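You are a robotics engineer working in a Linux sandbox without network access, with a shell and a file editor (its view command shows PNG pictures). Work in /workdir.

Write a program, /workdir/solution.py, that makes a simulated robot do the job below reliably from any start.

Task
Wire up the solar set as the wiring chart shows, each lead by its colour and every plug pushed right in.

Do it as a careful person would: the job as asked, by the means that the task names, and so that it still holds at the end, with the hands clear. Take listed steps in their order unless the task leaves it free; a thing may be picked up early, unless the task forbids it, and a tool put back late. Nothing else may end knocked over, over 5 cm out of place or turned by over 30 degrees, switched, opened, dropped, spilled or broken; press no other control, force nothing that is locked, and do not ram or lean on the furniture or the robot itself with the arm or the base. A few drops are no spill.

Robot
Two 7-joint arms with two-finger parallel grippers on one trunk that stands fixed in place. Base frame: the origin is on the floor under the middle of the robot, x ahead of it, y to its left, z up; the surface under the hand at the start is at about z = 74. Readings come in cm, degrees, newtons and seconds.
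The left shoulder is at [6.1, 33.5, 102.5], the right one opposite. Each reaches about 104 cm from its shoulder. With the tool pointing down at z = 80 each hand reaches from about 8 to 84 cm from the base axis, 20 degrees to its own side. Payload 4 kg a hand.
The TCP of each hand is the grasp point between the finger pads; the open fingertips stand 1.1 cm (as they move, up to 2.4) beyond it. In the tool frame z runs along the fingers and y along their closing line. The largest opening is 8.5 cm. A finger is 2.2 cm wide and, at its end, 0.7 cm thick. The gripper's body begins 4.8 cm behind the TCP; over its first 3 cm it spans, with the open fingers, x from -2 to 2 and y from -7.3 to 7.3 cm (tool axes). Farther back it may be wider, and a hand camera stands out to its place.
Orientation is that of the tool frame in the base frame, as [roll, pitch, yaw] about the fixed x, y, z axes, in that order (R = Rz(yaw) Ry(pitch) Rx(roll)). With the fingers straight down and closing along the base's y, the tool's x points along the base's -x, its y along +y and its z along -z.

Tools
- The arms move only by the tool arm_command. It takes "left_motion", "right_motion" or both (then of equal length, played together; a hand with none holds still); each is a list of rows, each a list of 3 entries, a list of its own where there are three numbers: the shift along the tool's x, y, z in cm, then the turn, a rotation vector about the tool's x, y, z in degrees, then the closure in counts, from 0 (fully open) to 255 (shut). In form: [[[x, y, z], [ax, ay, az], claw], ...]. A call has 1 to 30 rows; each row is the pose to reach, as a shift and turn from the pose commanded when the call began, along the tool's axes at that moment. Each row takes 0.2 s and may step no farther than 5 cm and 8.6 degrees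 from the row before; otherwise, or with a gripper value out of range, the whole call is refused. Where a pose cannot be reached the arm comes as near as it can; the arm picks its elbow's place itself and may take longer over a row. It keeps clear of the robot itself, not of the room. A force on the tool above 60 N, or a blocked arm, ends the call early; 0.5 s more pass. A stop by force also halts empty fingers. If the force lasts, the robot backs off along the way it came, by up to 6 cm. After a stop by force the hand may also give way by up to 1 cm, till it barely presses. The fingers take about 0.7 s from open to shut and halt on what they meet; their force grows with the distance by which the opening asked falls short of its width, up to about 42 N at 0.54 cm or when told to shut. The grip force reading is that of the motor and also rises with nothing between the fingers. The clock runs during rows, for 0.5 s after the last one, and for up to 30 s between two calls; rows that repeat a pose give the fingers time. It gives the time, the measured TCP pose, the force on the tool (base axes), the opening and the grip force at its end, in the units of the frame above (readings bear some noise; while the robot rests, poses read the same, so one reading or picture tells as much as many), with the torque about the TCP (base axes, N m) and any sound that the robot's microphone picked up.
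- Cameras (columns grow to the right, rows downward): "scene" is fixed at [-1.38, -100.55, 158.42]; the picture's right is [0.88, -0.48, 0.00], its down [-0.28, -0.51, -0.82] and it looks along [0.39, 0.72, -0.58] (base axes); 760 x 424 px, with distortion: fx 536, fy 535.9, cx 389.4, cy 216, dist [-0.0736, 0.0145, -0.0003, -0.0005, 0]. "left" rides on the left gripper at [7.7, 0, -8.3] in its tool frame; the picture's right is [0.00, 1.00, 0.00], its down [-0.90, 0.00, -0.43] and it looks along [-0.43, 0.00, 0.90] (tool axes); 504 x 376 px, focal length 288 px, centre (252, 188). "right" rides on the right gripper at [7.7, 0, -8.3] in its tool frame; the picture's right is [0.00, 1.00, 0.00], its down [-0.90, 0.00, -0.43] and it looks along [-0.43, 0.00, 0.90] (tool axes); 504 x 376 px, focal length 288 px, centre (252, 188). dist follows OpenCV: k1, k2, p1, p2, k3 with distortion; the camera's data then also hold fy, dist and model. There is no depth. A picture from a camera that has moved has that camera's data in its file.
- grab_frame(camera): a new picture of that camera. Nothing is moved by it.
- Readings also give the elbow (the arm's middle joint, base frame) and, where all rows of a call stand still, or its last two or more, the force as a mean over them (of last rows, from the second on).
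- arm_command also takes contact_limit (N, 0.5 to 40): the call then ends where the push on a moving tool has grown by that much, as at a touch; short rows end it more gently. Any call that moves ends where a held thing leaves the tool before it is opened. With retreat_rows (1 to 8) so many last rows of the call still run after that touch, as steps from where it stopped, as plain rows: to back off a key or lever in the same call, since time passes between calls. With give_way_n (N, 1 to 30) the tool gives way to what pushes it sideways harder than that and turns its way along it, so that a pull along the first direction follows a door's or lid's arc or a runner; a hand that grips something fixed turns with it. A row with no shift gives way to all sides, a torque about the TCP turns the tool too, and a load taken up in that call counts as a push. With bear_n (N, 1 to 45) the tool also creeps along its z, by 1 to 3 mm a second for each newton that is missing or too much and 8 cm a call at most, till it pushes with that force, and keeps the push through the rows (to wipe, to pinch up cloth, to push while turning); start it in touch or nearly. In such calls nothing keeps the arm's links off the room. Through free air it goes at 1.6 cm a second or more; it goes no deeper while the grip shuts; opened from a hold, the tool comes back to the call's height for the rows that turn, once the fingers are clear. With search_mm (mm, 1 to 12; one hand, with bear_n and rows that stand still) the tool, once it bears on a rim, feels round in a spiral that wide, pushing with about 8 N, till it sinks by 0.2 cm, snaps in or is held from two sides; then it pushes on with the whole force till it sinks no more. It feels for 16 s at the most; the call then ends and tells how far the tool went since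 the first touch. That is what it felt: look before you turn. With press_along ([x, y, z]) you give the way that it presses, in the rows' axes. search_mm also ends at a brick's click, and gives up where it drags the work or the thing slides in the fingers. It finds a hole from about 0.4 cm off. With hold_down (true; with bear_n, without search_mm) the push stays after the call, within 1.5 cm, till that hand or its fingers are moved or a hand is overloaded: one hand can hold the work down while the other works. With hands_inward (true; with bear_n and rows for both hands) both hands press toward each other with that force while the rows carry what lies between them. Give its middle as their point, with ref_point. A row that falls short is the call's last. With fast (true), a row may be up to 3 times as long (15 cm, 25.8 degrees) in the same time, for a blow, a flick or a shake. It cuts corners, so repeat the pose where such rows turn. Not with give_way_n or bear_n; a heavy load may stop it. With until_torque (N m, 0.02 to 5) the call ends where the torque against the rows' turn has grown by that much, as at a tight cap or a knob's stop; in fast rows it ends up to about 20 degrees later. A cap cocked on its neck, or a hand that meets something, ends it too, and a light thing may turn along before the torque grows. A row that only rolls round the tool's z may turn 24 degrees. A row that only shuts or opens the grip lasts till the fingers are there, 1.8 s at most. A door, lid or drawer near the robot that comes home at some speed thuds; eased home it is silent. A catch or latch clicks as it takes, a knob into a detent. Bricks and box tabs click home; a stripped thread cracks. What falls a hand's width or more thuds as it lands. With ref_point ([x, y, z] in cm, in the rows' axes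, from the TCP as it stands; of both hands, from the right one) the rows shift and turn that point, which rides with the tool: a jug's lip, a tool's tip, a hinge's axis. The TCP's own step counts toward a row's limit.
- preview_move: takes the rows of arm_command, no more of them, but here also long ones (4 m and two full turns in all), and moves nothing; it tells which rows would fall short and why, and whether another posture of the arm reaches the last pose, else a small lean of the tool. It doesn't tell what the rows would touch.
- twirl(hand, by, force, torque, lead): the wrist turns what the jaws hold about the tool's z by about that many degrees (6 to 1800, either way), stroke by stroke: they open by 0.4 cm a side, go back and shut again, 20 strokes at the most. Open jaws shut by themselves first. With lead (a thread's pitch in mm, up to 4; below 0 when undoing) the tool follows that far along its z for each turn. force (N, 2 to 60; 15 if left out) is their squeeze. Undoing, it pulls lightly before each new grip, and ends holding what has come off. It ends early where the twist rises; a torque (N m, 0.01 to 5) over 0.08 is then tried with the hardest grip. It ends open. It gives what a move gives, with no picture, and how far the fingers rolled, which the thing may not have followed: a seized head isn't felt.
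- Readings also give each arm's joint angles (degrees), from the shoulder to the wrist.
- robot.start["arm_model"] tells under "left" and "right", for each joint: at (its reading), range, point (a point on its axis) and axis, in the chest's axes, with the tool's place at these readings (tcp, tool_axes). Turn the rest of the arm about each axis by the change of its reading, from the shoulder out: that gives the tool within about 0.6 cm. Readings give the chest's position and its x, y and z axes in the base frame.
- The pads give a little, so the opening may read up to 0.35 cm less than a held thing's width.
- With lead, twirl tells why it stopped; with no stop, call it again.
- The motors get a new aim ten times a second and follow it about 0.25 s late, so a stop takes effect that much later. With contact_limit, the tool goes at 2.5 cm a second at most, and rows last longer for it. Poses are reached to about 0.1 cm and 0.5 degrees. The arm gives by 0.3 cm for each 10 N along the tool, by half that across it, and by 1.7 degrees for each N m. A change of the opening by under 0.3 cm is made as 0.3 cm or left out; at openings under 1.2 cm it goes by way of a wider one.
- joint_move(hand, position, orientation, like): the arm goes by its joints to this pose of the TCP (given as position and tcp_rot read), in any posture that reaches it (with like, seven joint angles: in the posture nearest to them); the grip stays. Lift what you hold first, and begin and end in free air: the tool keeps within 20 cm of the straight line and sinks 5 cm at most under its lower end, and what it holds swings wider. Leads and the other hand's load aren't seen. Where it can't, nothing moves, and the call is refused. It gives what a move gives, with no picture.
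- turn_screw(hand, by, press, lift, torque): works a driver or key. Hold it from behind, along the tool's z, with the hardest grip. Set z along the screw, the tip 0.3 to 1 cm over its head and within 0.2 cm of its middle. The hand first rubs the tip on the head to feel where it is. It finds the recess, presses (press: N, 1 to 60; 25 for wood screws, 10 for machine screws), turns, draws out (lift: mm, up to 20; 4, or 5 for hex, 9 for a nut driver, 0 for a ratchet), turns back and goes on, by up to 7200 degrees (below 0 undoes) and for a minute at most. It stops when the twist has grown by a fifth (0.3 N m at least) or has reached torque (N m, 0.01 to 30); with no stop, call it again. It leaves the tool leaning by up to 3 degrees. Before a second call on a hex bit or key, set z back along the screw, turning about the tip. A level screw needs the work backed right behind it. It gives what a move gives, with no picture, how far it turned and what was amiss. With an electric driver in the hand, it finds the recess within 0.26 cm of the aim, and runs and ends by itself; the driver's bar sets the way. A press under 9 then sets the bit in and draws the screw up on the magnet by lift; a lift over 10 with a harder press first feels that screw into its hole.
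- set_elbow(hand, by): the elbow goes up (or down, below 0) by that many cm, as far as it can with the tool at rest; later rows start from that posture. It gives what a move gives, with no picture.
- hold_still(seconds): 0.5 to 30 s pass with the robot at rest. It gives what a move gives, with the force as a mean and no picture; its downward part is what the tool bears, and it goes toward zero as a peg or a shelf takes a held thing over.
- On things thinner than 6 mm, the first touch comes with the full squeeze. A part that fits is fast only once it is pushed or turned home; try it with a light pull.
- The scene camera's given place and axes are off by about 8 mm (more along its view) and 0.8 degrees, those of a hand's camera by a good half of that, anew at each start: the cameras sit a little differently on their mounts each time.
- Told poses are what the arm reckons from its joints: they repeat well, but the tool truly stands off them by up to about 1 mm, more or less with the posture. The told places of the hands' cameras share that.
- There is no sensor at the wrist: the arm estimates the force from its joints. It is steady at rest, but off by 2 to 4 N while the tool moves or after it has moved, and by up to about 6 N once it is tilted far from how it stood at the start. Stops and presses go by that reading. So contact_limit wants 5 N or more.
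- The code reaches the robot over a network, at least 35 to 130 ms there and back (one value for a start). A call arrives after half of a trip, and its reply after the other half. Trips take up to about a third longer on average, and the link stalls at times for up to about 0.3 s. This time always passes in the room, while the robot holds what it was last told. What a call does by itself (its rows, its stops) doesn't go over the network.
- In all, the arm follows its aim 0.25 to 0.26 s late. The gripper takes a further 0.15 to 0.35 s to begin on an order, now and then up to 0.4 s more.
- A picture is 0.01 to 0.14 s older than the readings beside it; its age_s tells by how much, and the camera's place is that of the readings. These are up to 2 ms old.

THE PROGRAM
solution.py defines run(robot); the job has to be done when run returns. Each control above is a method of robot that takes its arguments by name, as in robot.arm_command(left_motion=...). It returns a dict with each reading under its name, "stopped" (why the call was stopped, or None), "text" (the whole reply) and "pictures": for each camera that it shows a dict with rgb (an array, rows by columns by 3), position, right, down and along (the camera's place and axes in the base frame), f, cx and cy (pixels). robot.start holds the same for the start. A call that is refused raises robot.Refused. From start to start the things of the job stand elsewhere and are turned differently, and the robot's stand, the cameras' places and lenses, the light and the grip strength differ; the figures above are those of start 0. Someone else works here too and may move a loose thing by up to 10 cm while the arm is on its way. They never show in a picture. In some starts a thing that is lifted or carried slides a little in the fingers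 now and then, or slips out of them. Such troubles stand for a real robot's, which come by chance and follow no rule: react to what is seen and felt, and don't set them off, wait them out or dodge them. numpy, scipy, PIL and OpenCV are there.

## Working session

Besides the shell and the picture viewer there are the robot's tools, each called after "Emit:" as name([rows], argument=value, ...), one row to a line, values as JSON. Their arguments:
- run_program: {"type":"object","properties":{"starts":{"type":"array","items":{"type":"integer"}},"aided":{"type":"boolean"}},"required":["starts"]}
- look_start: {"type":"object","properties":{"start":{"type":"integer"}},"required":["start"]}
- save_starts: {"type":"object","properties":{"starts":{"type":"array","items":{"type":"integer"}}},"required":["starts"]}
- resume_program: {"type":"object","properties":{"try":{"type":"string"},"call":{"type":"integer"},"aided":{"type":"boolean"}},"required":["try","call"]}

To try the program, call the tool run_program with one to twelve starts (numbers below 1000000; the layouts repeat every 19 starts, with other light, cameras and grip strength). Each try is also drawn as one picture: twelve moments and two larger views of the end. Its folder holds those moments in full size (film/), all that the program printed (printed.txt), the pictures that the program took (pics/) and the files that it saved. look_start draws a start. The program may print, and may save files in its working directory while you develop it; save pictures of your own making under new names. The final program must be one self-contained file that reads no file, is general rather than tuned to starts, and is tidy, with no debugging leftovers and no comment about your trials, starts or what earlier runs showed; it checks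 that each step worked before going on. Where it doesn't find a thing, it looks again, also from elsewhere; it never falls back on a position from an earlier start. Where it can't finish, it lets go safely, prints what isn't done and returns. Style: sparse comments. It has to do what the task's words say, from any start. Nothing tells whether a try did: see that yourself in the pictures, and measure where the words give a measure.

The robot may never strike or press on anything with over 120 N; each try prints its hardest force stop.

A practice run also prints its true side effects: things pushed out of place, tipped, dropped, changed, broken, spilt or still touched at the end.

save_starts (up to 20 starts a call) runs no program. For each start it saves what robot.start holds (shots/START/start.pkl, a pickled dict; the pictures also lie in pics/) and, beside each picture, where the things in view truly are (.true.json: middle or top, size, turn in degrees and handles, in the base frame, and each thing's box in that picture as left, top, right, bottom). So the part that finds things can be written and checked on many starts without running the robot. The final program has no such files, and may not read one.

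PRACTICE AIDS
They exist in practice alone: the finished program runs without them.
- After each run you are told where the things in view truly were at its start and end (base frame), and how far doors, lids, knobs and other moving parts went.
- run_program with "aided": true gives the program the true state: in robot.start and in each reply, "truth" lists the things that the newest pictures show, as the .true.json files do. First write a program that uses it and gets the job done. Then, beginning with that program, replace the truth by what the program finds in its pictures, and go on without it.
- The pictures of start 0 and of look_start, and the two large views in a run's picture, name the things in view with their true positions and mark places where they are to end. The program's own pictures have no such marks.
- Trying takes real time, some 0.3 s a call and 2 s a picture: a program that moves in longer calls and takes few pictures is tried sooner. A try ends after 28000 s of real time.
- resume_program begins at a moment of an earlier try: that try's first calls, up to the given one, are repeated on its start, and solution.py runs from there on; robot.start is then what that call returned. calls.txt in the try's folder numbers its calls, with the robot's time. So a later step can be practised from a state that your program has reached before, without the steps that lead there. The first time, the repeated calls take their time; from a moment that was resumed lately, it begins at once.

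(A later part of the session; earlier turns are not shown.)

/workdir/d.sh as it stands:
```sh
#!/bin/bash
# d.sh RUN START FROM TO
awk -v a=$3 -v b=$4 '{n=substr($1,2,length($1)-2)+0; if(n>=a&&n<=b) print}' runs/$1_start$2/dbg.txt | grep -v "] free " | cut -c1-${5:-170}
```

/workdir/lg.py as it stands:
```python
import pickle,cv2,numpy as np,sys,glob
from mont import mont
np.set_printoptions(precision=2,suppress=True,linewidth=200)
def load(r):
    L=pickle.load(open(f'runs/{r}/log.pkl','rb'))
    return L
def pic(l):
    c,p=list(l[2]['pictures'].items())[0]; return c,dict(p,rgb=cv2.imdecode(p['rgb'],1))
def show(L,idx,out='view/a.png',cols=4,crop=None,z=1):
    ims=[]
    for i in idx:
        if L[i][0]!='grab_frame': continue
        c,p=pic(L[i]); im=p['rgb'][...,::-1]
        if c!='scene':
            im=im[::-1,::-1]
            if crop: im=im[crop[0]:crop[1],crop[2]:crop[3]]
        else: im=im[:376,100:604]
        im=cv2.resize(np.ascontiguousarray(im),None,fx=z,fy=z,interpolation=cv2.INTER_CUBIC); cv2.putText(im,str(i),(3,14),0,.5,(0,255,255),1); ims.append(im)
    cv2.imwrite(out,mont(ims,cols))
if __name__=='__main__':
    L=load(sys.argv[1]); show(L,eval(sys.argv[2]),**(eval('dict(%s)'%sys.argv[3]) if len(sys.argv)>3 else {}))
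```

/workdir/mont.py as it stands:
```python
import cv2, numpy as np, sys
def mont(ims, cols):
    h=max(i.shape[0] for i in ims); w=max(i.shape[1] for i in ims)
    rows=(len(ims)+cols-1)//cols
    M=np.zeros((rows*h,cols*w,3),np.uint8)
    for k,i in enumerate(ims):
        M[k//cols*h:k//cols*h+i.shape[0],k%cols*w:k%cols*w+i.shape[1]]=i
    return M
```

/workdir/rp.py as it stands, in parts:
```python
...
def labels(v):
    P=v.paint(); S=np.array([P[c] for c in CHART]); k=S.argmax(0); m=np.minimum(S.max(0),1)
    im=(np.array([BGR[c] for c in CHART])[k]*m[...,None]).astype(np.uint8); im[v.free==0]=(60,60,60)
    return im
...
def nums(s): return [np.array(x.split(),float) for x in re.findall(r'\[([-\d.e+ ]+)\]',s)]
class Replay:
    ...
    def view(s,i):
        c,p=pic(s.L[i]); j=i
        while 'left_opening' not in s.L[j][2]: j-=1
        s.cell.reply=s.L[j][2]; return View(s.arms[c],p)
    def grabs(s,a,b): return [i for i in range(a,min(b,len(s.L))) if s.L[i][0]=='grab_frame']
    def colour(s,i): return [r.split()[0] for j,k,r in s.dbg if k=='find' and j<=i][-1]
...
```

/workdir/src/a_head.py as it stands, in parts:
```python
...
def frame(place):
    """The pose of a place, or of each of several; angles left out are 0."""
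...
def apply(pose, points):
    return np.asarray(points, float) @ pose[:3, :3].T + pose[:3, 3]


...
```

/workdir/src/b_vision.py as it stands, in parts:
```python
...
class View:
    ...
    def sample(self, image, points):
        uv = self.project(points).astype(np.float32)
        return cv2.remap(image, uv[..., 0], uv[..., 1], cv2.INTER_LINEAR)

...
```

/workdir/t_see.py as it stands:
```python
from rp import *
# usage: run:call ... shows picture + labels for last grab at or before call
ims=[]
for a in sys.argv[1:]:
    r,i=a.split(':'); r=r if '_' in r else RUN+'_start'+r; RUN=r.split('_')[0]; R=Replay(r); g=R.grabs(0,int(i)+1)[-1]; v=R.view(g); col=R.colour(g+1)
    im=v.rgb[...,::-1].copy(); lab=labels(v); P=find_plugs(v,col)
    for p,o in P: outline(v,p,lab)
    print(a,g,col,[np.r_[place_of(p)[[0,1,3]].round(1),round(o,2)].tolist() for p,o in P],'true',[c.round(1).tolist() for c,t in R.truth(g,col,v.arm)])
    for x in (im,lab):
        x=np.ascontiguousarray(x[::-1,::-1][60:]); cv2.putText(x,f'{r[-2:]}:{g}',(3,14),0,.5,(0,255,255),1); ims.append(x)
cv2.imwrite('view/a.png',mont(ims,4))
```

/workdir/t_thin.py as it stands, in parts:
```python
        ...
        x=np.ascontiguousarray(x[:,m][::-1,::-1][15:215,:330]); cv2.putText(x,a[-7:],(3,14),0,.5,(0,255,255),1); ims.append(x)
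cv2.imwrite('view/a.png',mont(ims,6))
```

Emit:
run_program(starts=[12,13,14,15,16,17,18,0,2,3,6,8], aided=true)

```text
start 12: the program ran to its end; ended at 1048 s after 610 calls; force stops 0; side effects: none; picture: runs/013_start12/film.png
truly, at the start (base frame, cm): yellow lead middle [60.0, 20.7, 74.2]; yellow plug middle [58.8, 32.6, 74.6], turned 16.0 degrees; yellow plug middle [62.9, 33.4, 74.6], turned -174.0 degrees; red lead middle [51.9, -0.8, 74.3]; red plug middle [49.9, 11.9, 74.6], turned 172.0 degrees; red plug middle [54.1, 11.9, 74.6], turned 168.0 degrees; black lead middle [62.6, -28.0, 74.3]; black plug middle [58.7, -15.6, 74.6], turned 165.0 degrees; black plug middle [62.9, -15.0, 74.6], turned 33.0 degrees; white lead middle [41.8, -3.3, 74.3]; white plug middle [42.2, 9.7, 74.6], turned 156.0 degrees; white plug middle [46.3, 8.9, 74.6], turned 2.0 degrees; blue lead middle [47.4, 28.9, 74.3]; blue plug middle [44.7, 41.6, 74.6], turned 178.0 degrees; blue plug middle [48.9, 41.8, 74.6], turned 96.0 degrees; orange lead middle [60.7, -2.0, 74.2]
truly, at the end (base frame, cm): yellow lead middle [56.2, 36.2, 76.6]; yellow plug middle [65.6, 25.8, 79.0], turned -86.0 degrees; yellow plug middle [65.6, 46.0, 79.0], turned -91.0 degrees; red lead middle [55.0, 24.8, 77.3]; red plug middle [65.6, 22.0, 79.0], turned -90.0 degrees; red plug middle [65.6, 34.5, 79.0], turned 62.0 degrees; black lead middle [54.0, 12.9, 77.8]; black plug middle [65.6, 18.2, 79.0], turned 92.0 degrees; black plug middle [65.6, 4.2, 79.0], turned 81.0 degrees; white lead middle [53.4, 4.1, 76.4]; white plug middle [65.6, 11.0, 79.0], turned -88.0 degrees; white plug middle [65.6, -2.8, 79.0], turned -43.0 degrees; blue lead middle [55.1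, -0.3, 78.6]; blue plug middle [65.4, -16.5, 79.0], turned -88.0 degrees; blue plug middle [51.6, 20.0, 75.7], turned -121.0 degrees; orange lead middle [54.9, -11.2, 76.2]
Not wired: blue.
wall 1725 s, cpu 44 s

start 13: the program ran to its end; ended at 1338 s after 810 calls; force stops 0; side effects: none; picture: runs/013_start13/film.png
truly, at the start (base frame, cm): yellow lead middle [68.1, 24.6, 74.2]; yellow plug middle [63.2, 36.2, 74.6], turned 24.0 degrees; yellow plug middle [67.2, 37.7, 74.6], turned -164.0 degrees; red lead middle [60.2, -12.7, 74.3]; red plug middle [54.0, -1.3, 74.6], turned -167.0 degrees; red plug middle [57.9, 0.1, 74.6], turned 177.0 degrees; black lead middle [62.7, -32.3, 74.3]; black plug middle [62.1, -19.3, 74.6], turned -68.0 degrees; black plug middle [66.3, -19.8, 74.6], turned -2.0 degrees; white lead middle [53.4, -0.8, 74.3]; white plug middle [47.5, 10.8, 74.6], turned 19.0 degrees; white plug middle [51.5, 11.9, 74.6], turned 19.0 degrees; blue lead middle [56.2, 12.6, 74.3]; blue plug middle [47.8, 22.5, 74.6], turned -156.0 degrees; blue plug middle [51.4, 24.6, 74.6], turned 125.0 degrees; orange lead middle [68.2, -10.1, 74.7]
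truly, at the end (base frame, cm): yellow lead middle [60.9, 25.7, 76.4]; yellow plug middle [70.5, 15.8, 79.0], turned -85.0 degrees; yellow plug middle [70.6, 36.0, 79.0], turned 96.0 degrees; red lead middle [58.3, 17.5, 77.0]; red plug middle [70.6, 24.5, 79.0], turned -89.0 degrees; red plug middle [70.4, 12.0, 79.0], turned -91.0 degrees; black lead middle [59.1, 2.7, 76.4]; black plug middle [70.6, 8.2, 79.0], turned 88.0 degrees; black plug middle [70.5, -5.8, 79.0], turned -104.0 degrees; white lead middle [61.1, -4.2, 77.9]; white plug middle [70.5, -12.8, 79.0], turned -90.0 degrees; white plug middle [70.5, 0.9, 78.9], turned -91.0 degrees; blue lead middle [58.2, -22.1, 76.4]; blue plug middle [70.4, -19.8, 79.0], turned 118.0 degrees; blue plug middle [70.6, -26.5, 79.0], turned 90.0 degrees; orange lead middle [59.7, -20.9, 76.8]
All leads are wired.
wall 2471 s, cpu 52 s

start 14: the program ran to its end; ended at 1140 s after 652 calls; force stops 0; side effects: none; picture: runs/013_start14/film.png
truly, at the start (base frame, cm): yellow lead middle [63.5, 8.7, 74.2]; yellow plug middle [58.5, 19.7, 74.6], turned 35.0 degrees; yellow plug middle [62.2, 21.9, 74.6], turned -155.0 degrees; red lead middle [47.0, -18.2, 74.3]; red plug middle [51.0, -5.7, 74.6], turned -102.0 degrees; red plug middle [54.5, -7.8, 74.6], turned 126.0 degrees; black lead middle [58.3, -42.5, 74.3]; black plug middle [57.8, -29.5, 74.6], turned 155.0 degrees; black plug middle [61.9, -30.0, 74.6], turned 11.0 degrees; white lead middle [46.4, -5.4, 74.3]; white plug middle [42.4, 6.7, 74.6], turned -165.0 degrees; white plug middle [45.9, 7.6, 74.6], turned -171.0 degrees; blue lead middle [54.9, 21.4, 74.3]; blue plug middle [55.5, 34.3, 74.6], turned 162.0 degrees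; blue plug middle [59.6, 33.5, 74.6], turned 80.0 degrees; orange lead middle [62.4, -18.1, 74.3]
truly, at the end (base frame, cm): yellow lead middle [58.6, 18.0, 76.6]; yellow plug middle [65.6, 10.8, 79.0], turned -87.0 degrees; yellow plug middle [65.6, 31.0, 79.0], turned 106.0 degrees; red lead middle [53.3, 13.5, 76.6]; red plug middle [65.6, 19.5, 79.0], turned -88.0 degrees; red plug middle [65.6, 7.0, 79.0], turned 74.0 degrees; black lead middle [54.0, -1.1, 77.4]; black plug middle [65.6, 3.2, 79.0], turned 94.0 degrees; black plug middle [65.6, -10.8, 79.0], turned 90.0 degrees; white lead middle [55.2, -7.9, 76.4]; white plug middle [65.6, -17.8, 79.0], turned 85.0 degrees; white plug middle [65.6, -4.0, 79.0], turned 90.0 degrees; blue lead middle [53.1, -27.2, 76.6]; blue plug middle [65.5, -24.8, 79.0], turned -93.0 degrees; blue plug middle [65.5, -31.5, 79.0], turned 92.0 degrees; orange lead middle [58.1, -25.7, 76.6]
All leads are wired.
wall 1945 s, cpu 51 s

start 15: the program ran to its end; ended at 1360 s after 771 calls; force stops 0; side effects: none; picture: runs/013_start15/film.png
truly, at the start (base frame, cm): yellow lead middle [65.3, 22.4, 74.3]; yellow plug middle [62.2, 35.0, 74.6], turned 10.0 degrees; yellow plug middle [66.4, 35.3, 74.6], turned 178.0 degrees; red lead middle [54.8, -7.0, 74.3]; red plug middle [54.7, 5.9, 74.6], turned 171.0 degrees; red plug middle [58.8, 5.3, 74.6], turned 171.0 degrees; black lead middle [66.6, -32.9, 74.3]; black plug middle [64.1, -20.2, 74.6], turned 162.0 degrees; black plug middle [68.3, -20.0, 74.6], turned 22.0 degrees; white lead middle [55.0, -17.2, 74.6]; white plug middle [47.2, -6.2, 74.6], turned -148.0 degrees; white plug middle [51.4, -5.4, 74.7], turned -136.0 degrees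; blue lead middle [54.0, 20.7, 74.3]; blue plug middle [51.9, 33.5, 74.6], turned 175.0 degrees; blue plug middle [56.0, 33.5, 74.6], turned 94.0 degrees; orange lead middle [68.5, -6.6, 74.2]
truly, at the end (base frame, cm): yellow lead middle [59.3, 26.0, 76.4]; yellow plug middle [70.6, 36.0, 79.0], turned -88.0 degrees; yellow plug middle [70.6, 15.8, 79.0], turned 103.0 degrees; red lead middle [60.2, 16.3, 77.1]; red plug middle [70.6, 24.5, 79.0], turned 88.0 degrees; red plug middle [70.6, 12.0, 79.1], turned 98.0 degrees; black lead middle [61.2, 2.8, 76.7]; black plug middle [70.6, 8.2, 79.0], turned 90.0 degrees; black plug middle [70.5, -5.8, 79.0], turned 96.0 degrees; white lead middle [59.5, -6.1, 77.3]; white plug middle [70.5, -12.8, 79.0], turned 50.0 degrees; white plug middle [70.5, 1.0, 79.0], turned -91.0 degrees; blue lead middle [58.2, -21.9, 76.8]; blue plug middle [70.5, -19.8, 79.0], turned 97.0 degrees; blue plug middle [70.5, -26.5, 79.0], turned 90.0 degrees; orange lead middle [60.2, -19.9, 76.7]
All leads are wired.
wall 2507 s, cpu 53 s

start 16: the program ran to its end; ended at 1483 s after 910 calls; force stops 0; side effects: none; picture: runs/013_start16/film.png
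truly, at the start (base frame, cm): yellow lead middle [44.6, 13.7, 74.4]; yellow plug middle [41.4, 26.3, 74.6], turned -179.0 degrees; yellow plug middle [46.5, 26.5, 74.6], turned -179.0 degrees; red lead middle [45.5, -13.9, 74.4]; red plug middle [44.7, -0.9, 74.6], turned -9.0 degrees; red plug middle [48.8, -1.8, 74.6], turned -7.0 degrees; black lead middle [50.6, -37.9, 74.4]; black plug middle [52.7, -25.5, 74.6], turned -35.0 degrees; black plug middle [57.5, -26.4, 74.6], turned -56.0 degrees; white lead middle [37.2, -10.5, 74.3]; white plug middle [36.4, 2.4, 74.6], turned 161.0 degrees; white plug middle [40.6, 2.0, 74.6], turned 7.0 degrees; blue lead middle [41.6, 22.3, 74.2]; blue plug middle [42.0, 36.0, 74.6], turned 158.0 degrees; blue plug middle [45.9, 33.7, 74.6], turned 173.0 degrees; orange lead middle [52.9, -4.7, 74.3]
truly, at the end (base frame, cm): yellow lead middle [51.1, 23.9, 77.0]; yellow plug middle [60.6, 36.0, 79.0], turned -90.0 degrees; yellow plug middle [60.6, 15.8, 79.0], turned 90.0 degrees; red lead middle [53.6, 13.9, 78.1]; red plug middle [60.6, 24.5, 79.0], turned -72.0 degrees; red plug middle [60.6, 12.0, 79.0], turned -90.0 degrees; black lead middle [55.5, 3.9, 79.6]; black plug middle [60.3, -5.9, 78.9], turned 82.0 degrees; black plug middle [47.9, 17.5, 75.5], turned -6.0 degrees; white lead middle [48.3, -5.7, 76.7]; white plug middle [60.5, 0.9, 79.0], turned -90.0 degrees; white plug middle [60.6, -12.8, 79.0], turned 28.0 degrees; blue lead middle [49.8, -19.6, 77.6]; blue plug middle [60.5, -26.5, 79.0], turned -93.0 degrees; blue plug middle [60.5, -19.8, 79.1], turned -100.0 degrees; orange lead middle [49.8, -21.7, 76.6]
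Not wired: black.
wall 2616 s, cpu 63 s

start 17: the program ran to its end; ended at 1279 s after 785 calls; force stops 0; side effects: none; picture: runs/013_start17/film.png
truly, at the start (base frame, cm): yellow lead middle [63.4, 15.6, 74.2]; yellow plug middle [58.8, 27.3, 74.6], turned 25.0 degrees; yellow plug middle [62.7, 28.8, 74.6], turned -163.0 degrees; red lead middle [53.9, -14.8, 74.3]; red plug middle [50.3, -2.3, 74.6], turned 171.0 degrees; red plug middle [54.5, -1.8, 74.6], turned 168.0 degrees; black lead middle [59.0, -38.4, 74.3]; black plug middle [57.7, -25.4, 74.6], turned 169.0 degrees; black plug middle [62.5, -25.8, 74.6], turned 4.0 degrees; white lead middle [45.1, -8.4, 74.3]; white plug middle [42.9, 4.4, 74.7], turned -143.0 degrees; white plug middle [48.3, 4.3, 74.6], turned 2.0 degrees; blue lead middle [46.1, 11.7, 74.3]; blue plug middle [47.6, 24.5, 74.6], turned 157.0 degrees; blue plug middle [51.6, 23.4, 74.6], turned 37.0 degrees; orange lead middle [61.0, -15.3, 74.3]
truly, at the end (base frame, cm): yellow plug middle [65.5, 10.9, 79.0], turned 81.0 degrees; red lead middle [53.7, 12.5, 77.3]; red plug middle [65.6, 7.0, 79.0], turned -90.0 degrees; red plug middle [65.6, 19.5, 79.0], turned -67.0 degrees; black lead middle [53.4, -3.3, 76.4]; black plug middle [65.6, 3.2, 79.0], turned 12.0 degrees; black plug middle [65.5, -10.8, 79.0], turned 96.0 degrees; white lead middle [54.6, -10.5, 77.3]; white plug middle [65.6, -4.0, 79.0], turned 90.0 degrees; white plug middle [65.6, -17.8, 79.0], turned -177.0 degrees; blue lead middle [53.3, -26.5, 77.0]; blue plug middle [65.6, -24.8, 79.0], turned -131.0 degrees; blue plug middle [65.6, -31.5, 79.0], turned 92.0 degrees; orange lead middle [55.2, -27.3, 76.9];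 orange plug middle [65.6, -39.5, 79.0], turned -91.0 degrees; orange plug middle [65.6, -14.3, 79.0], turned 88.0 degrees
All leads are wired.
wall 2220 s, cpu 56 s

start 18: the program ran to its end; ended at 1085 s after 643 calls; force stops 0; side effects: none; picture: runs/013_start18/film.png
truly, at the start (base frame, cm): yellow lead middle [59.3, 11.8, 74.2]; yellow plug middle [58.1, 22.3, 74.6], turned 142.0 degrees; yellow plug middle [61.9, 24.1, 74.6], turned -160.0 degrees; red lead middle [52.8, -17.9, 74.3]; red plug middle [50.8, -5.1, 74.6], turned 172.0 degrees; red plug middle [55.0, -5.1, 74.6], turned 167.0 degrees; black lead middle [58.3, -41.4, 74.3]; black plug middle [58.5, -28.4, 74.6], turned 156.0 degrees; black plug middle [62.6, -29.1, 74.6], turned 3.0 degrees; white lead middle [40.5, -12.3, 74.2]; white plug middle [43.2, 0.4, 74.6], turned -20.0 degrees; white plug middle [47.1, -1.1, 74.6], turned -20.0 degrees; blue lead middle [54.7, 20.7, 74.3]; blue plug middle [58.1, 31.9, 74.6], turned 172.0 degrees; blue plug middle [62.3, 31.5, 74.6], turned 9.0 degrees; orange lead middle [63.1, -10.5, 74.2]
truly, at the end (base frame, cm): yellow lead middle [57.2, 24.0, 77.2]; yellow plug middle [65.5, 31.0, 79.0], turned 41.0 degrees; yellow plug middle [65.6, 10.8, 79.0], turned -68.0 degrees; red lead middle [53.3, 13.0, 76.7]; red plug middle [65.6, 19.5, 79.0], turned 67.0 degrees; red plug middle [65.6, 7.0, 79.0], turned 87.0 degrees; black lead middle [53.9, -4.4, 76.9]; black plug middle [65.6, 3.2, 79.0], turned -90.0 degrees; black plug middle [65.5, -10.8, 79.0], turned -87.0 degrees; white lead middle [54.3, -10.3, 77.0]; white plug middle [65.6, -17.8, 79.0], turned 151.0 degrees; white plug middle [65.6, -4.0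, 79.0], turned 90.0 degrees; blue lead middle [53.6, -28.8, 76.6]; blue plug middle [65.5, -31.5, 78.9], turned -92.0 degrees; blue plug middle [65.6, -24.8, 79.0], turned -59.0 degrees; orange lead middle [61.6, -26.4, 76.9]
All leads are wired.
wall 1983 s, cpu 46 s

start 0: the program ran to its end; ended at 1318 s after 721 calls; force stops 0; side effects: none; picture: runs/013_start0/film.png
truly, at the start (base frame, cm): yellow lead middle [55.1, 7.5, 74.3]; yellow plug middle [53.9, 17.8, 74.6], turned 19.0 degrees; yellow plug middle [58.0, 18.8, 74.6], turned -170.0 degrees; red lead middle [53.1, -15.4, 74.5]; red plug middle [45.4, -4.7, 74.6], turned 27.0 degrees; red plug middle [49.4, -3.3, 74.6], turned 14.0 degrees; black lead middle [57.6, -46.8, 74.5]; black plug middle [54.7, -33.7, 74.6], turned -170.0 degrees; black plug middle [59.2, -34.6, 74.6], turned -172.0 degrees; white lead middle [43.1, -8.6, 74.2]; white plug middle [36.7, 2.4, 74.6], turned -164.0 degrees; white plug middle [40.5, 4.2, 74.6], turned 35.0 degrees; blue lead middle [47.0, 14.5, 74.3]; blue plug middle [46.0, 27.5, 74.6], turned 168.0 degrees; blue plug middle [50.1, 27.1, 74.6], turned 98.0 degrees; orange lead middle [54.3, -13.3, 74.3]
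truly, at the end (base frame, cm): yellow lead middle [51.7, 17.0, 78.8]; red lead middle [50.0, 10.0, 78.6]; red plug middle [60.6, 7.0, 79.0], turned 90.0 degrees; black lead middle [48.4, -3.9, 77.4]; black plug middle [60.5, -10.8, 79.0], turned -94.0 degrees; black plug middle [60.6, 3.2, 79.0], turned -90.0 degrees; white lead middle [50.0, -11.5, 76.1]; white plug middle [60.5, -17.8, 78.9], turned 16.0 degrees; white plug middle [60.6, -4.0, 79.0], turned -88.0 degrees; blue lead middle [49.0, -26.1, 76.5]; blue plug middle [60.6, -24.8, 79.0], turned 89.0 degrees; blue plug middle [60.6, -31.5, 79.0], turned 90.0 degrees; orange lead middle [54.6, -28.0, 77.5]; orange plug middle [60.5, -14.3, 78.9], turned -114.0 degrees; orange plug middle [60.5, -39.6, 78.9], turned -90.0 degrees; green lead middle [50.3, -34.3, 76.2]
All leads are wired.
wall 2509 s, cpu 54 s

start 2: the program ran to its end; ended at 1489 s after 928 calls; force stops 0; side effects: none; picture: runs/013_start2/film.png
truly, at the start (base frame, cm): yellow lead middle [58.0, 1.3, 74.3]; yellow plug middle [56.5, 14.1, 74.6], turned 5.0 degrees; yellow plug middle [60.7, 13.9, 74.6], turned 167.0 degrees; red lead middle [51.3, -24.6, 74.5]; red plug middle [49.6, -12.4, 74.6], turned 173.0 degrees; red plug middle [53.8, -12.4, 74.6], turned 172.0 degrees; black lead middle [62.3, -49.6, 74.3]; black plug middle [58.6, -37.2, 74.6], turned 159.0 degrees; black plug middle [62.7, -36.7, 74.6], turned 37.0 degrees; white lead middle [40.1, -11.3, 74.3]; white plug middle [41.3, 1.6, 74.6], turned -12.0 degrees; white plug middle [44.5, 0.8, 74.6], turned -25.0 degrees; blue lead middle [46.6, 8.4, 74.3]; blue plug middle [48.0, 21.3, 74.6], turned 158.0 degrees; blue plug middle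 [52.0, 20.2, 74.6], turned 7.0 degrees; orange lead middle [55.0, -13.7, 74.3]
truly, at the end (base frame, cm): yellow lead middle [54.0, 16.0, 76.9]; yellow plug middle [65.4, 5.8, 79.0], turned -90.0 degrees; yellow plug middle [65.6, 26.0, 79.0], turned -104.0 degrees; red lead middle [54.1, 6.4, 77.8]; red plug middle [65.6, 2.0, 79.0], turned -89.0 degrees; red plug middle [65.6, 14.5, 79.0], turned 86.0 degrees; black lead middle [53.7, -10.2, 77.1]; black plug middle [65.6, -15.8, 79.0], turned -89.0 degrees; black plug middle [65.6, -1.8, 79.0], turned -88.0 degrees; white lead middle [53.6, -16.1, 76.4]; white plug middle [65.4, -22.8, 78.9], turned -111.0 degrees; white plug middle [65.6, -9.0, 79.0], turned 98.0 degrees; blue lead middle [50.7, -36.4, 78.2]; blue plug middle [58.2, -36.4, 75.1], turned 132.0 degrees; blue plug middle [65.5, -36.5, 79.0], turned 76.0 degrees; orange lead middle [59.7, -33.5, 76.2]
Not wired: blue.
wall 2687 s, cpu 62 s

start 3: the program ran to its end; ended at 1692 s after 910 calls; force stops 0; side effects: none; picture: runs/013_start3/film.png
truly, at the start (base frame, cm): yellow lead middle [70.8, -26.9, 74.3]; yellow plug middle [80.1, -18.0, 74.6], turned -51.0 degrees; yellow plug middle [82.5, -21.5, 74.6], turned 117.0 degrees; red lead middle [44.7, -46.6, 74.7]; red plug middle [49.3, -35.5, 74.6], turned -28.0 degrees; red plug middle [52.9, -37.7, 74.6], turned 147.0 degrees; black lead middle [33.2, -68.9, 74.3]; black plug middle [40.6, -58.3, 74.6], turned 113.0 degrees; black plug middle [43.6, -61.2, 74.6], turned -20.0 degrees; white lead middle [49.1, -36.3, 74.3]; white plug middle [50.9, -23.4, 74.6], turned 130.0 degrees; white plug middle [54.9, -24.6, 74.6], turned 0.0 degrees; blue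 lead middle [59.6, -26.3, 74.2]; blue plug middle [66.0, -14.8, 74.6], turned 130.0 degrees; blue plug middle [68.9, -17.9, 74.6], turned -12.0 degrees; orange lead middle [48.6, -50.5, 74.2]
truly, at the end (base frame, cm): yellow lead middle [71.2, -19.3, 76.5]; yellow plug middle [85.9, -20.9, 79.0], turned 46.0 degrees; yellow plug middle [71.7, -35.2, 79.0], turned 44.0 degrees; red lead middle [64.3, -27.6, 76.5]; red plug middle [69.0, -37.9, 79.1], turned -129.0 degrees; red plug middle [77.8, -29.0, 79.0], turned -137.0 degrees; black lead middle [54.6, -39.4, 77.1]; black plug middle [66.3, -40.6, 79.0], turned 46.0 degrees; black plug middle [56.4, -50.5, 79.0], turned 48.0 degrees; white lead middle [46.8, -44.1, 76.3]; white plug middle [61.2, -45.6, 79.0], turned -82.0 degrees; white plug middle [51.5, -55.4, 79.0], turned 46.0 degrees; blue lead middle [35.5, -56.7, 76.8]; blue plug middle [46.5, -60.3, 79.0], turned -128.0 degrees; blue plug middle [41.8, -65.1, 79.0], turned 43.0 degrees; orange lead middle [40.1, -55.1, 78.0]
All leads are wired.
wall 3102 s, cpu 65 s

start 6: the program ran to its end; ended at 1060 s after 633 calls; force stops 0; side effects: none; picture: runs/013_start6/film.png
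truly, at the start (base frame, cm): yellow lead middle [62.2, 24.0, 74.3]; yellow plug middle [62.9, 36.9, 74.6], turned -6.0 degrees; yellow plug middle [67.0, 36.0, 74.6], turned 158.0 degrees; red lead middle [61.3, -0.8, 74.3]; red plug middle [54.7, 10.4, 74.6], turned -174.0 degrees; red plug middle [58.6, 11.9, 74.6], turned -173.0 degrees; black lead middle [62.6, -30.1, 74.4]; black plug middle [63.6, -17.3, 74.6], turned -18.0 degrees; black plug middle [68.5, -18.3, 74.6], turned -38.0 degrees; white lead middle [46.1, 2.3, 74.3]; white plug middle [45.3, 15.2, 74.6], turned 150.0 degrees; white plug middle [49.5, 14.8, 74.6], turned 20.0 degrees; blue lead middle [45.8, 23.4, 74.2]; blue plug middle [51.3, 35.1, 74.6], turned -34.0 degrees; blue plug middle [54.7, 32.7, 74.6], turned -34.0 degrees; orange lead middle [65.5, -7.1, 74.6]
truly, at the end (base frame, cm): yellow lead middle [61.7, 35.1, 77.1]; yellow plug middle [70.6, 46.0, 79.0], turned 88.0 degrees; yellow plug middle [70.5, 25.8, 79.0], turned 147.0 degrees; red lead middle [60.6, 24.2, 78.0]; red plug middle [70.6, 22.0, 79.0], turned -89.0 degrees; red plug middle [70.6, 34.5, 79.0], turned -66.0 degrees; black lead middle [58.7, 9.5, 76.9]; black plug middle [70.6, 4.2, 79.0], turned 90.0 degrees; black plug middle [70.6, 18.2, 79.0], turned -94.0 degrees; white lead middle [59.5, 4.2, 76.4]; white plug middle [70.6, -2.8, 79.0], turned 62.0 degrees; white plug middle [70.6, 11.0, 79.0], turned 89.0 degrees; blue lead middle [59.3, -13.7, 76.8]; blue plug middle [70.6, -16.5, 79.0], turned -90.0 degrees; blue plug middle [70.6, -9.8, 79.0], turned -90.0 degrees; orange lead middle [63.3, -12.5, 76.8]
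All leads are wired.
wall 2015 s, cpu 38 s

start 8: the program ran to its end; ended at 1524 s after 866 calls; force stops 0; side effects: none; picture: runs/013_start8/film.png
truly, at the start (base frame, cm): yellow lead middle [57.3, 2.7, 74.3]; yellow plug middle [58.2, 15.6, 74.6], turned -4.0 degrees; yellow plug middle [62.3, 14.7, 74.6], turned 158.0 degrees; red lead middle [57.7, -23.0, 74.4]; red plug middle [49.9, -12.5, 74.6], turned 31.0 degrees; red plug middle [54.2, -10.6, 74.6], turned -87.0 degrees; black lead middle [62.6, -46.3, 74.2]; black plug middle [58.0, -34.4, 74.6], turned -176.0 degrees; black plug middle [62.1, -33.2, 74.6], turned 138.0 degrees; white lead middle [40.9, -10.4, 74.2]; white plug middle [41.9, 2.5, 74.6], turned 150.0 degrees; white plug middle [46.0, 1.5, 74.6], turned -2.0 degrees; blue lead middle [54.7, 17.0, 74.2]; blue plug middle [53.0, 29.5, 74.6], turned -177.0 degrees; blue plug middle [57.2, 30.0, 74.6], turned 49.0 degrees; orange lead middle [58.8, -13.5, 74.3]
truly, at the end (base frame, cm): yellow lead middle [56.8, 11.5, 77.5]; yellow plug middle [65.6, 5.8, 79.0], turned 90.0 degrees; red lead middle [53.8, 8.6, 76.2]; red plug middle [65.6, 14.5, 79.0], turned 88.0 degrees; red plug middle [65.6, 2.0, 79.0], turned 87.0 degrees; black lead middle [56.1, -6.1, 77.8]; black plug middle [65.6, -1.8, 79.0], turned 90.0 degrees; black plug middle [65.6, -15.8, 78.9], turned 91.0 degrees; white lead middle [59.9, -13.7, 77.6]; white plug middle [65.5, -22.8, 79.0], turned 123.0 degrees; blue lead middle [55.4, -28.3, 76.7]; blue plug middle [65.5, -29.8, 79.1], turned 108.0 degrees; blue plug middle [65.6, -36.5, 79.0], turned 90.0 degrees; orange lead middle [56.6, -29.6, 76.6]; orange plug middle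 [65.5, -44.5, 79.0], turned 85.0 degrees; orange plug middle [65.5, -19.3, 79.0], turned 89.0 degrees
All leads are wired.
wall 2712 s, cpu 67 s
```

```bash
cd /workdir && python sm.py 013
```

```text
013_start0 | YEL !not_lie_free@35+ TUG@54 ok ok | ORA !not_lie_free@152+ TUG@172 ok !not_lie_free@219 ok | RED TUG@248 !not_lie_free@266 ok ok | WHI ok !not_lie_free@358+ TUG@377 ok | BLA TUG@422 !STOPPED:stopped in row 5 (right hand): the force@427 !cord_is_caught@431 TUG@437 ok ok | GRE ok ok | BLU !not_be_carried@577 !STOPPED:stopped in row 7 (right hand): the held @583 !not_lie_free@594+ TUG@614 TUG@629 ok ok  
   END []
013_start2 | YEL !not_lie_free@33+++ TUG@69 ok ok | ORA ok !not_lie_free@191+ TUG@208 ok | RED ok !not_lie_free@289+ TUG@306 ok | WHI TUG@346 ok ok | BLA TUG@419 !STOPPED:stopped in row 4 (right hand): the force@424 !cord_is_caught@428 TUG@434 ok NOSNAP@496(-0.8) !STOPPED:stopped in row 3 (right hand): the held @497 NOSNAP@497(0.05) !not_go_home@498 TUG@520 ok | GRE ok ok | BLU TUG@619 ok !not_lie_free@672+ TUG@689 !not_lie_free@710 TUG@716 TUG@731 !STOPPED:stopped in row 5 (right hand): the force@736 !cord_is_caught@740 TUG@748 !STOPPED:stopped in row 7 (right hand): the force@753 !cord_is_caught@757  TUG@784 TUG@805 !where_it_was@806 TUG@815 !STOPPED:stopped in row 6 (right hand): the force@819 !cord_is_caught@823 TUG@829 TUG@845 !where_it_was@864 TUG@877 !where_it_was@878 TUG@889 !where_it_was@890 TUG@902 !where_it_was@903  
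   END ['blue']
013_start3 | YEL ok !not_lie_free@67 TUG@74 !not_lie_free@94+ TUG@112 ok | ORA !not_lie_free@157+ TUG@176 !not_lie_free@196+ TUG@213 !not_go_home@245 ok !not_lie_free@289 | RED TUG@296 TUG@311 !not_lie_free@331 TUG@337 TUG@351 ok TUG@399 TUG@413 NOSNAP@441(-0.65) NOSNAP@446(-0.64) NOSNAP@450(-0.8) !not_go_home@451 | WHI !not_lie_free@466 ok !not_lie_free@508+ TUG@524 !not_lie_free@542 TUG@548 ok | BLA ok ok | GRE TUG@642 ok ok | BLU !not_lie_free@714 TUG@721 !not_lie_free@742 NOSNAP@767(-0.83) ok ok  | ORA ok | RED TUG@854 ok  
   END []
013_start6 | YEL ok !where_it_was@62 ok | ORA ok ok | RED ok ok | WHI !not_lie_free@244 ok !not_lie_free@283+ TUG@299 ok | BLA TUG@342 (empty) TUG@358 !where_it_was@379 TUG@385 ok ok | GRE !not_go_home@475 ok ok | BLU ok TUG@567 ok  
   END []
013_start8 | YEL TUG@32 ok !not_lie_free@82+ TUG@98 ok | ORA !not_lie_free@168+ TUG@187 ok ok | RED ok ok | WHI ok !not_lie_free@348+ TUG@367 TUG@382 TUG@397 ok | BLA TUG@436 !fingers_missed_plug@462+ TUG@484 !as_it_seemed@499 !where_it_was@506+ TUG@519 !where_it_was@520 TUG@526 !where_it_was@527 | GRE ok ok | BLU move !not_lie_free@595 move TUG@620 ok TUG@672 !STOPPED:stopped in row 7 (right hand): the force@676 !cord_is_caught@680 ok  | BLA !where_it_was@737 TUG@745 ok !not_lie_free@791 TUG@810 ok  
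   END []
013_start12 | YEL ok ok | ORA ok TUG@133 ok | RED ok ok | WHI ok ok | BLA ok ok | GRE ok ok | BLU ok TUG@418 !where_it_was@419 TUG@425 !where_it_was@426 TUG@432 !where_it_was@433 TUG@442 !where_it_was@443 TUG@451 !where_it_was@452 TUG@461 !where_it_was@462 TUG@468 !where_it_was@469 TUG@478 !where_it_was@479  TUG@512 !where_it_was@513 TUG@520 !where_it_was@521 TUG@529 !where_it_was@530 TUG@537 !where_it_was@538 TUG@545 !where_it_was@546 TUG@555 (empty) TUG@569 !where_it_was@570 TUG@577 !where_it_was@578 TUG@584 !where_it_was@585  
   END ['blue']
013_start13 | YEL !not_lie_free@33+ TUG@50 ok !not_lie_free@100++ TUG@126 !not_lie_free@144 | ORA ok !not_lie_free@211 !where_it_was@218 ok | RED TUG@247 ok ok | WHI TUG@319 ok TUG@368 ok | BLA TUG@409 !STOPPED:stopped in row 7 (right hand): the force@414 !cord_is_caught@418 TUG@426 ok !not_lie_free@477 NOSNAP@497(-0.83) !STOPPED:stopped in row 3 (right hand): the held @501 NOSNAP@501(-0.13) !not_go_home@502 TUG@522 !STOPPED:stopped in row 7 (left hand): the force @527 !cord_is_caught@531 ok | GRE ok ok | BLU ok ok  | YEL !not_lie_free@710 TUG@717 !not_lie_free@736+ TUG@752 ok  
   END []
013_start14 | YEL !not_lie_free@36 TUG@44 ok ok | ORA !not_lie_free@141+ TUG@160 ok ok | RED ok ok | WHI !not_lie_free@291+++ TUG@334 !not_lie_free@354+ ok ok | BLA ok ok | GRE ok TUG@513 ok | BLU move ok ok  
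   END []
013_start15 | YEL !not_lie_free@33+ TUG@49 ok ok | ORA ok !not_lie_free@173 TUG@179 !not_lie_free@197+ TUG@213 ok | RED ok ok | WHI TUG@313 TUG@329 TUG@345 TUG@360 !not_lie_free@382++ TUG@414 ok | BLA ok ok | GRE ok !not_lie_free@551 TUG@557 !STOPPED:stopped in row 15 (right hand): the forc@561 !cord_is_caught@565 TUG@571 ok | BLU move ok TUG@662 ok  | WHI ok  
   END []
013_start16 | YEL TUG@31 !not_be_carried@61 ok ok | ORA !not_lie_free@167+ TUG@188 ok ok | RED ok !not_lie_free@297+ TUG@316 !not_lie_free@338++ TUG@369 ok | WHI !not_lie_free@419 ok ok | BLA ok !STOPPED:stopped in row 2 (right hand): the held @505 TUG@515 !STOPPED:stopped in row 3 (right hand): the force@520 !cord_is_caught@524 TUG@530 !where_it_was@531 TUG@538 !STOPPED:stopped in row 4 (right hand): the force@543 !cord_is_caught@547 TUG@554 !where_it_was@555 TUG@561 !where_it_was@562 TUG@568 !STOPPED:stopped in row 2 (right hand): the force@573 !cord_is_caught@577 TUG@583 !where_it_was@584 TUG@590 !STOPPED:stopped in row 2 (right hand): the force@595 !cord_is_caught@599 | GRE TUG@605 ok ok | BLU NOSNAP@701(-0.32) !STOPPED:stopped in row 3 (left hand): the held t@702 NOSNAP@702(0.65) !not_go_home@703 ok ok  | BLA TUG@799 !where_it_was@800 TUG@806 (empty) TUG@818 (empty) TUG@831 !where_it_was@832 TUG@838 !STOPPED:stopped in row 4 (right hand): the force@842 !cord_is_caught@846 TUG@852 !where_it_was@853 TUG@859 !where_it_was@860 TUG@866 !STOPPED:stopped in row 2 (right hand): the force@871 !cord_is_caught@875 TUG@881 (empty)  
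   END ['black']
013_start17 | YEL !not_lie_free@33+ TUG@51 ok ok | ORA !not_lie_free@149+ TUG@170 !not_lie_free@192 ok ok | RED ok ok | WHI !not_lie_free@317+ TUG@338 ok TUG@383 !not_lie_free@403++ TUG@434 | BLA ok ok | GRE TUG@515 ok ok | BLU TUG@586 !STOPPED:stopped in row 6 (left hand): the force @591 !cord_is_caught@595 ok ok  | WHI !not_lie_free@694+ TUG@710 TUG@725 ok  
   END []
013_start18 | YEL !not_lie_free@35+ TUG@52 ok ok | ORA !not_lie_free@146 ok TUG@184 !where_it_was@199+++ TUG@231 ok | RED ok ok | WHI ok ok | BLA TUG@396 ok ok | GRE ok ok | BLU TUG@520 !STOPPED:stopped in row 11 (left hand): the force@524 !cord_is_caught@528 move !not_lie_free@538 move !not_lie_free@548 TUG@554 ok ok  
   END []
```

```bash
cd /workdir && export OMP_NUM_THREADS=1 OPENBLAS_NUM_THREADS=1 && python - <<'E'
from lg import *
L=load('013_start2')
t=[x for x in L[0][2]['truth']]
print([x['name'] for x in t]); print([x for x in t if 'plug' in x['name']][0]); 
E
```

```text
['yellow lead', 'yellow plug', 'yellow plug', 'red lead', 'red plug', 'red plug', 'black lead', 'black plug', 'black plug', 'white lead', 'white plug', 'white plug', 'blue lead', 'blue plug', 'blue plug', 'orange lead']
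{'name': 'yellow plug', 'centre': [56.5, 14.1, 74.6], 'size': [1.2, 1.2, 4.6], 'yaw': 5.0, 'tilt': 90, 'foot_top_z': [74.0, 75.2]}
```

```bash
cd /workdir && for k in 13 17 18 14; do ./d.sh 013 $k 25 50 | grep -E "hover|plan"; done; grep -h hover runs/013_*/dbg.txt | awk '{print ($NF>0.35)?"H":"ok", ($(NF-1)<0.62)?"lowov":""}' | sort | uniq -c
```

```text
[29] plan 40.44 left [ -8. -0. 110. 0.] [-16. -0.2] [ -8. -20. 0. 0.] controller solar
[33] hover [ -8.62 0.3 0.6 111.83 -0. 0. ] 0.74 0.65
[39] plan 76.51 left [ -8. -0. 110. 0.] [-16. -4.2] [ -8. -20. 0. 0.] controller solar
[43] hover [ -8.64 0.26 0.62 112.15 0.89 0.01] 0.73 0.86
[50] plan 47.38 left [ -7. -3. 286. 0.] [-18. -4.] [-18. -8. 270. 0.] None
[29] plan 37.87 left [ -8. -4. 111. -3.] [-16. 3.8] [ -8. -20. 0. 0.] controller solar
[33] hover [ -8.11 -3.74 0.6 112.65 -0. 0. ] 0.79 0.9
[39] plan 77.94 left [ -8. -4. 112. -3.] [-16. 3.8] [ -8. -20. 0. 0.] controller solar
[43] hover [ -8.11 -3.7 0.6 112.32 -0. 0. ] 0.82 0.72
[31] plan 29.37 left [ -9. -9. 113. 0.] [-16. -0.2] [ -8. -20. 0. 0.] controller solar
[35] hover [ -8.86 -8.6 0.6 114.52 -0. 0. ] 0.82 1.0
[41] plan 70.17 left [ -9. -9. 113. 0.] [-16. -0.2] [ -8. -20. 0. 0.] controller solar
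[45] hover [ -8.87 -8.62 0.6 114.46 -0. 0. ] 0.84 1.0
[32] plan 79.37 left [ -8. -12. 120. -3.] [-18. -0.2] [ -8. -20. 0. 0.] controller solar
[36] hover [ -8.38 -11.21 0.6 120.77 -0. 0. ] 0.83 1.0
[44] plan 73.98 left [ -6. -14. 314. 0.] [-18. 0.] [-18. -4. 290. 0.] None
    115 H 
    164 ok 
```

```bash
cd /workdir && export OMP_NUM_THREADS=1 OPENBLAS_NUM_THREADS=1 && cat > t_hind.py <<'E'
from rp import *
# what the table map shows round a grasp at hover
ims=[]
for a in sys.argv[1:]:
    r,i=a.split(':'); r=r if '_' in r else RUN+'_start'+r; RUN=r.split('_')[0]; R=Replay(r); i=int(i); g=R.grabs(0,i+1)[-2:]; col=R.colour(i)
    h=[t for j,k,t in R.dbg if k=='hover' and j==i][0]; p=nums(h)[0]; G=apply(frame(p[:4]*[1,1,0,1]+[0,0,.3,0]),np.moveaxis(np.mgrid[4:-5:-.05,4:-4:-.05,0:1],0,-1)[:,:,0])
    v=R.view(g[0])
    for im in (v.rgb[...,::-1].copy(),labels(v)):
        x=np.ascontiguousarray(v.sample(im,G)); cv2.rectangle(x,(40,int((4+.38-1.35)*20)),(120,int((4+.38+1.35)*20)),(255,255,0),1); cv2.putText(x,f'{r[-2:]}:{i} {h.split()[-1]}',(2,12),0,.4,(0,255,255),1); ims.append(x)
cv2.imwrite('view/a.png',mont(ims,10))
E
python t_hind.py 013_start13:33 17:33 18:35 14:36 0:35 0:152 0:219 0:266 0:358 2:191 2:289 3:67 3:157 6:244 6:283 14:291 14:354 15:382 17:403 13:100
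```

```text
(no output)
```

View /workdir/view/a.png

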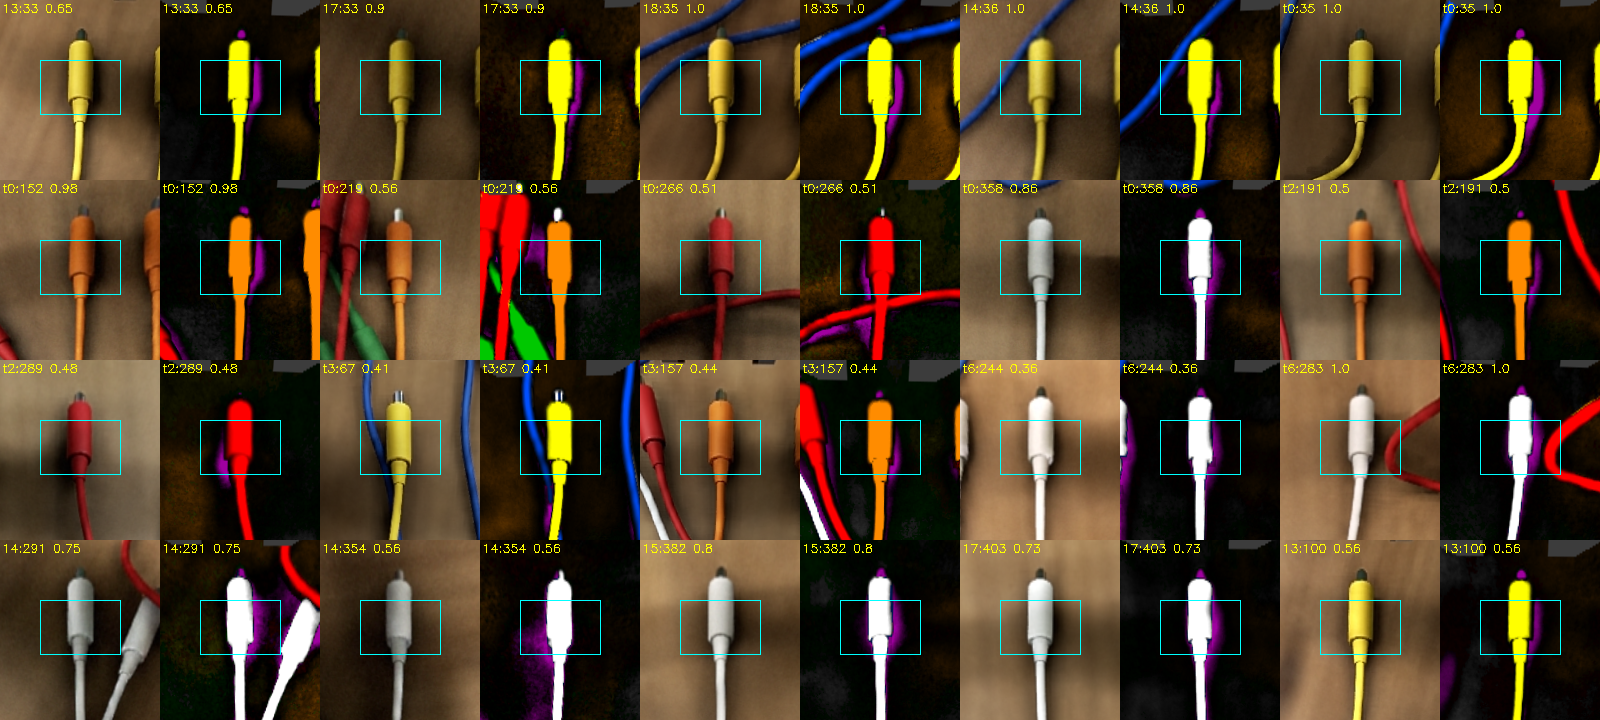

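```bash
cd /workdir && export OMP_NUM_THREADS=1 OPENBLAS_NUM_THREADS=1 && ./d.sh 013 12 375 435 | grep -v push; ./d.sh 013 16 470 525 | grep -v push; ./d.sh 013 2 610 760 | grep -E "plan|find|hover|TROUB"; python t_see.py 013_start12:378 12:413 12:419 16:512 16:516 2:668 2:672 2:728
```

```text
[375] carried True 1.15 [ 0.1 -0.5 -0.7] 664.2
[388] find blue -8.1 [-22.2 -4.3 93.3 0.88] [-18. -4.2 93.4 0.88]
[391] plan 93.33 left [-22. -5. 93. 0.] [-14. -42.5] [ -8. -63. 0. -12.] fan in
[395] hover [-22.18 -4.42 0.62 93.42 0.66 0.01] 0.82 0.0
[398] gripped 1.2 30.6 [-0.36 -0.01 -0.33 -0.1 11.92 0.09] [ 1.5 2.1 -0.2]
[403] top [ -6.99 -38.5 49.99 -0. 44.99 -0. ] [3.3 2.8 0.2]
[404] carried True 1.2 [-0. 2.3 -0.4] 720.1
[415] find blue -42.5 [-14.9 -26.5 100.3 0.72]
[415] TUG
[418] plan 61.63 left [-14. -31. 92. 0.] [ -9. -32.] [-13. -32. 0. 0.] None
[419] TROUBLE the cord is not where it was
[422] find blue -41.55 [-14.9 -26.5 99.1 0.7]
[422] TUG
[425] plan 98.7 left [-13. -39. 112. 0.] [ -9. -44.] [-21. -44. 0. 0.] None
[426] TROUBLE the cord is not where it was
[429] find blue -40.5 [-15. -26.6 99.4 0.74]
[429] TUG
[432] plan 100.77 left [-15. -31. 96. 0.] [ -9. -32.] [-14. -32. 0. 0.] None
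[433] TROUBLE the cord is not where it was
[477] find black -63.75 [ -4.3 -62.4 63.7 0.67] [ -9.2 -61.6 68.7 0.63]
[483] plan 96.2 right [ -9. -62. -291. 0.] [-16. -25.8] [ -8. -42. 0. 0.] fuse hub in
[487] hover [ -9.15 -61.49 0.6 68.12 -0. 0. ] 0.88 0.08
[490] gripped 1.19 29.6 [-0.42 -0.01 -0.31 -0.27 12.13 -0.04] [-0.2 -0.7 1. ]
[497] top [ -8.98 -21.8 49.96 0.01 45. -0.01] [ 0.2 -2.4 -0.9]
[498] carried True 1.16 [-0.4 -1.4 0.4] 850.5
[505] STOPPED stopped in row 2 (right hand): the held thing left the tool; the commanded pose is now the measured one
[509] unwound right [ -1.9 -8.8 15.4 103.5 2.5 84.7 152. ]
[512] find black -25.8 [-13.3 -18.8 148. 0.73]
[512] TUG
[515] plan 193.29 right [ -9. -39. -56. 0.] [ -9. -44.] [ -14. -44. -180. 0.] None
[519] cord 0.2 [ -9. -39.29 0.04 -56.14 -0.23 -0.05] [ 1.4 -1.7 0.5]
[520] STOPPED stopped in row 3 (right hand): the force on the tool changed by as much as was asked; the commanded pose now l
[524] TROUBLE the cord is caught
[614] find blue -10.2 [-19.3 -4.9 70.2 0.89] [-14.9 -5.9 74.2 0.86]
[619] plan 81.98 left [-16. -9. 74. 0.] [-9. -8.] [-13. -8. 0. 0.] None
[631] find blue -8.03 [-22.4 4.4 103.9 0.86] [-6.1 -5.3 18.6 0.85]
[636] plan 96.63 right [-6. -5. 19. 0.] [-20. -30.5] [ -8. -62. 0. 0.] fan in
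[642] hover [-6.22 -5.28 0.79 18.85 8.41 -0.04] 0.8 0.0
[664] find blue -30.5 [-21.5 -25.9 85.4 0.85]
[668] plan 27.46 right [ -22. -26. -275. 0.] [ -1.73 -55.8 ] [ -8. -56. 0. 0.] fuse hub 4
[672] hover [-21.46 -25.88 0.6 85.4 -0. 0. ] 0.81 0.64
[672] TROUBLE the plug does not lie free
[675] find blue -43.65 [-21.5 -25.8 86. 0.89]
[678] plan 67.4 right [ -21. -26. -274. 0.] [ -1.73 -55.8 ] [ -8. -56. 0. 0.] fuse hub 4
[682] hover [-21.45 -25.92 0.6 85.36 -0. 0. ] 0.8 0.7
[682] TROUBLE the plug does not lie free
[685] find blue -42.15 [-21.5 -25.8 85.7 0.89] [-20.2 -40.4 127.5 0.58]
[689] plan 66.13 right [-22. -30. -94. 0.] [-13. -52.] [ -17. -52. -180. 0.] None
[701] find blue -51.99 [-12.5 -50.8 38.1 0.79]
[706] plan 65.49 right [ -13. -51. -322. 0.] [ -1.73 -55.74] [ -8. -56. -360. 12.] fuse hub 4
[710] hover [-12.48 -50.84 0.75 36.32 -7.89 -0.04] 0.75 0.72
[710] TROUBLE the plug does not lie free
[713] find blue -49.2 [-12.7 -50.9 37.7 0.75]
[716] plan 59.55 right [ -16. -49. -218. 0.] [-18. -52.] [-18. -56. -90. 0.] None
[727] find blue -55.87 [ -6.2 -44.7 65.4 0.86]
[731] plan 69.4 right [ -8. -49. -290. 0.] [-18. -52.] [ -18. -57. -270. 0.] None
[740] TROUBLE the cord is caught
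[743] find blue -52.5 [ -6.9 -44.6 68.3 0.89]
[748] plan 240.75 right [-17. -55. -19. 0.] [-14. -64.] [-14. -49. -90. 0.] None
[757] TROUBLE the cord is caught
013_start12:378 377 green [] true []
12:413 407 blue [] true [[-3.1, -62.5, 4.9], [-15.4, -26.5, 1.8]]
12:419 419 blue [] true [[-1.5, -62.5, 5.0], [-15.4, -26.5, 1.8]]
16:512 512 black [[-13.3, -18.8, 148.1, 0.73]] true [[-1.4, -41.9, 4.9], [-13.5, -18.9, 1.5]]
16:516 516 black [[-9.2, -35.8, -155.5, 0.62]] true [[-1.4, -41.9, 4.9], [-13.5, -18.9, 1.5]]
2:668 664 blue [[-21.5, -25.9, 85.5, 0.84]] true [[-21.4, -25.9, 0.6], [-1.2, -62.5, 5.0]]
2:672 672 blue [[-21.4, -25.8, 84.4, 0.83]] true [[-21.4, -25.9, 0.6], [-1.2, -62.5, 5.0]]
2:728 727 blue [[-6.2, -44.7, 65.4, 0.86]] true [[-6.2, -44.7, 0.6], [-1.3, -62.4, 5.0]]
```

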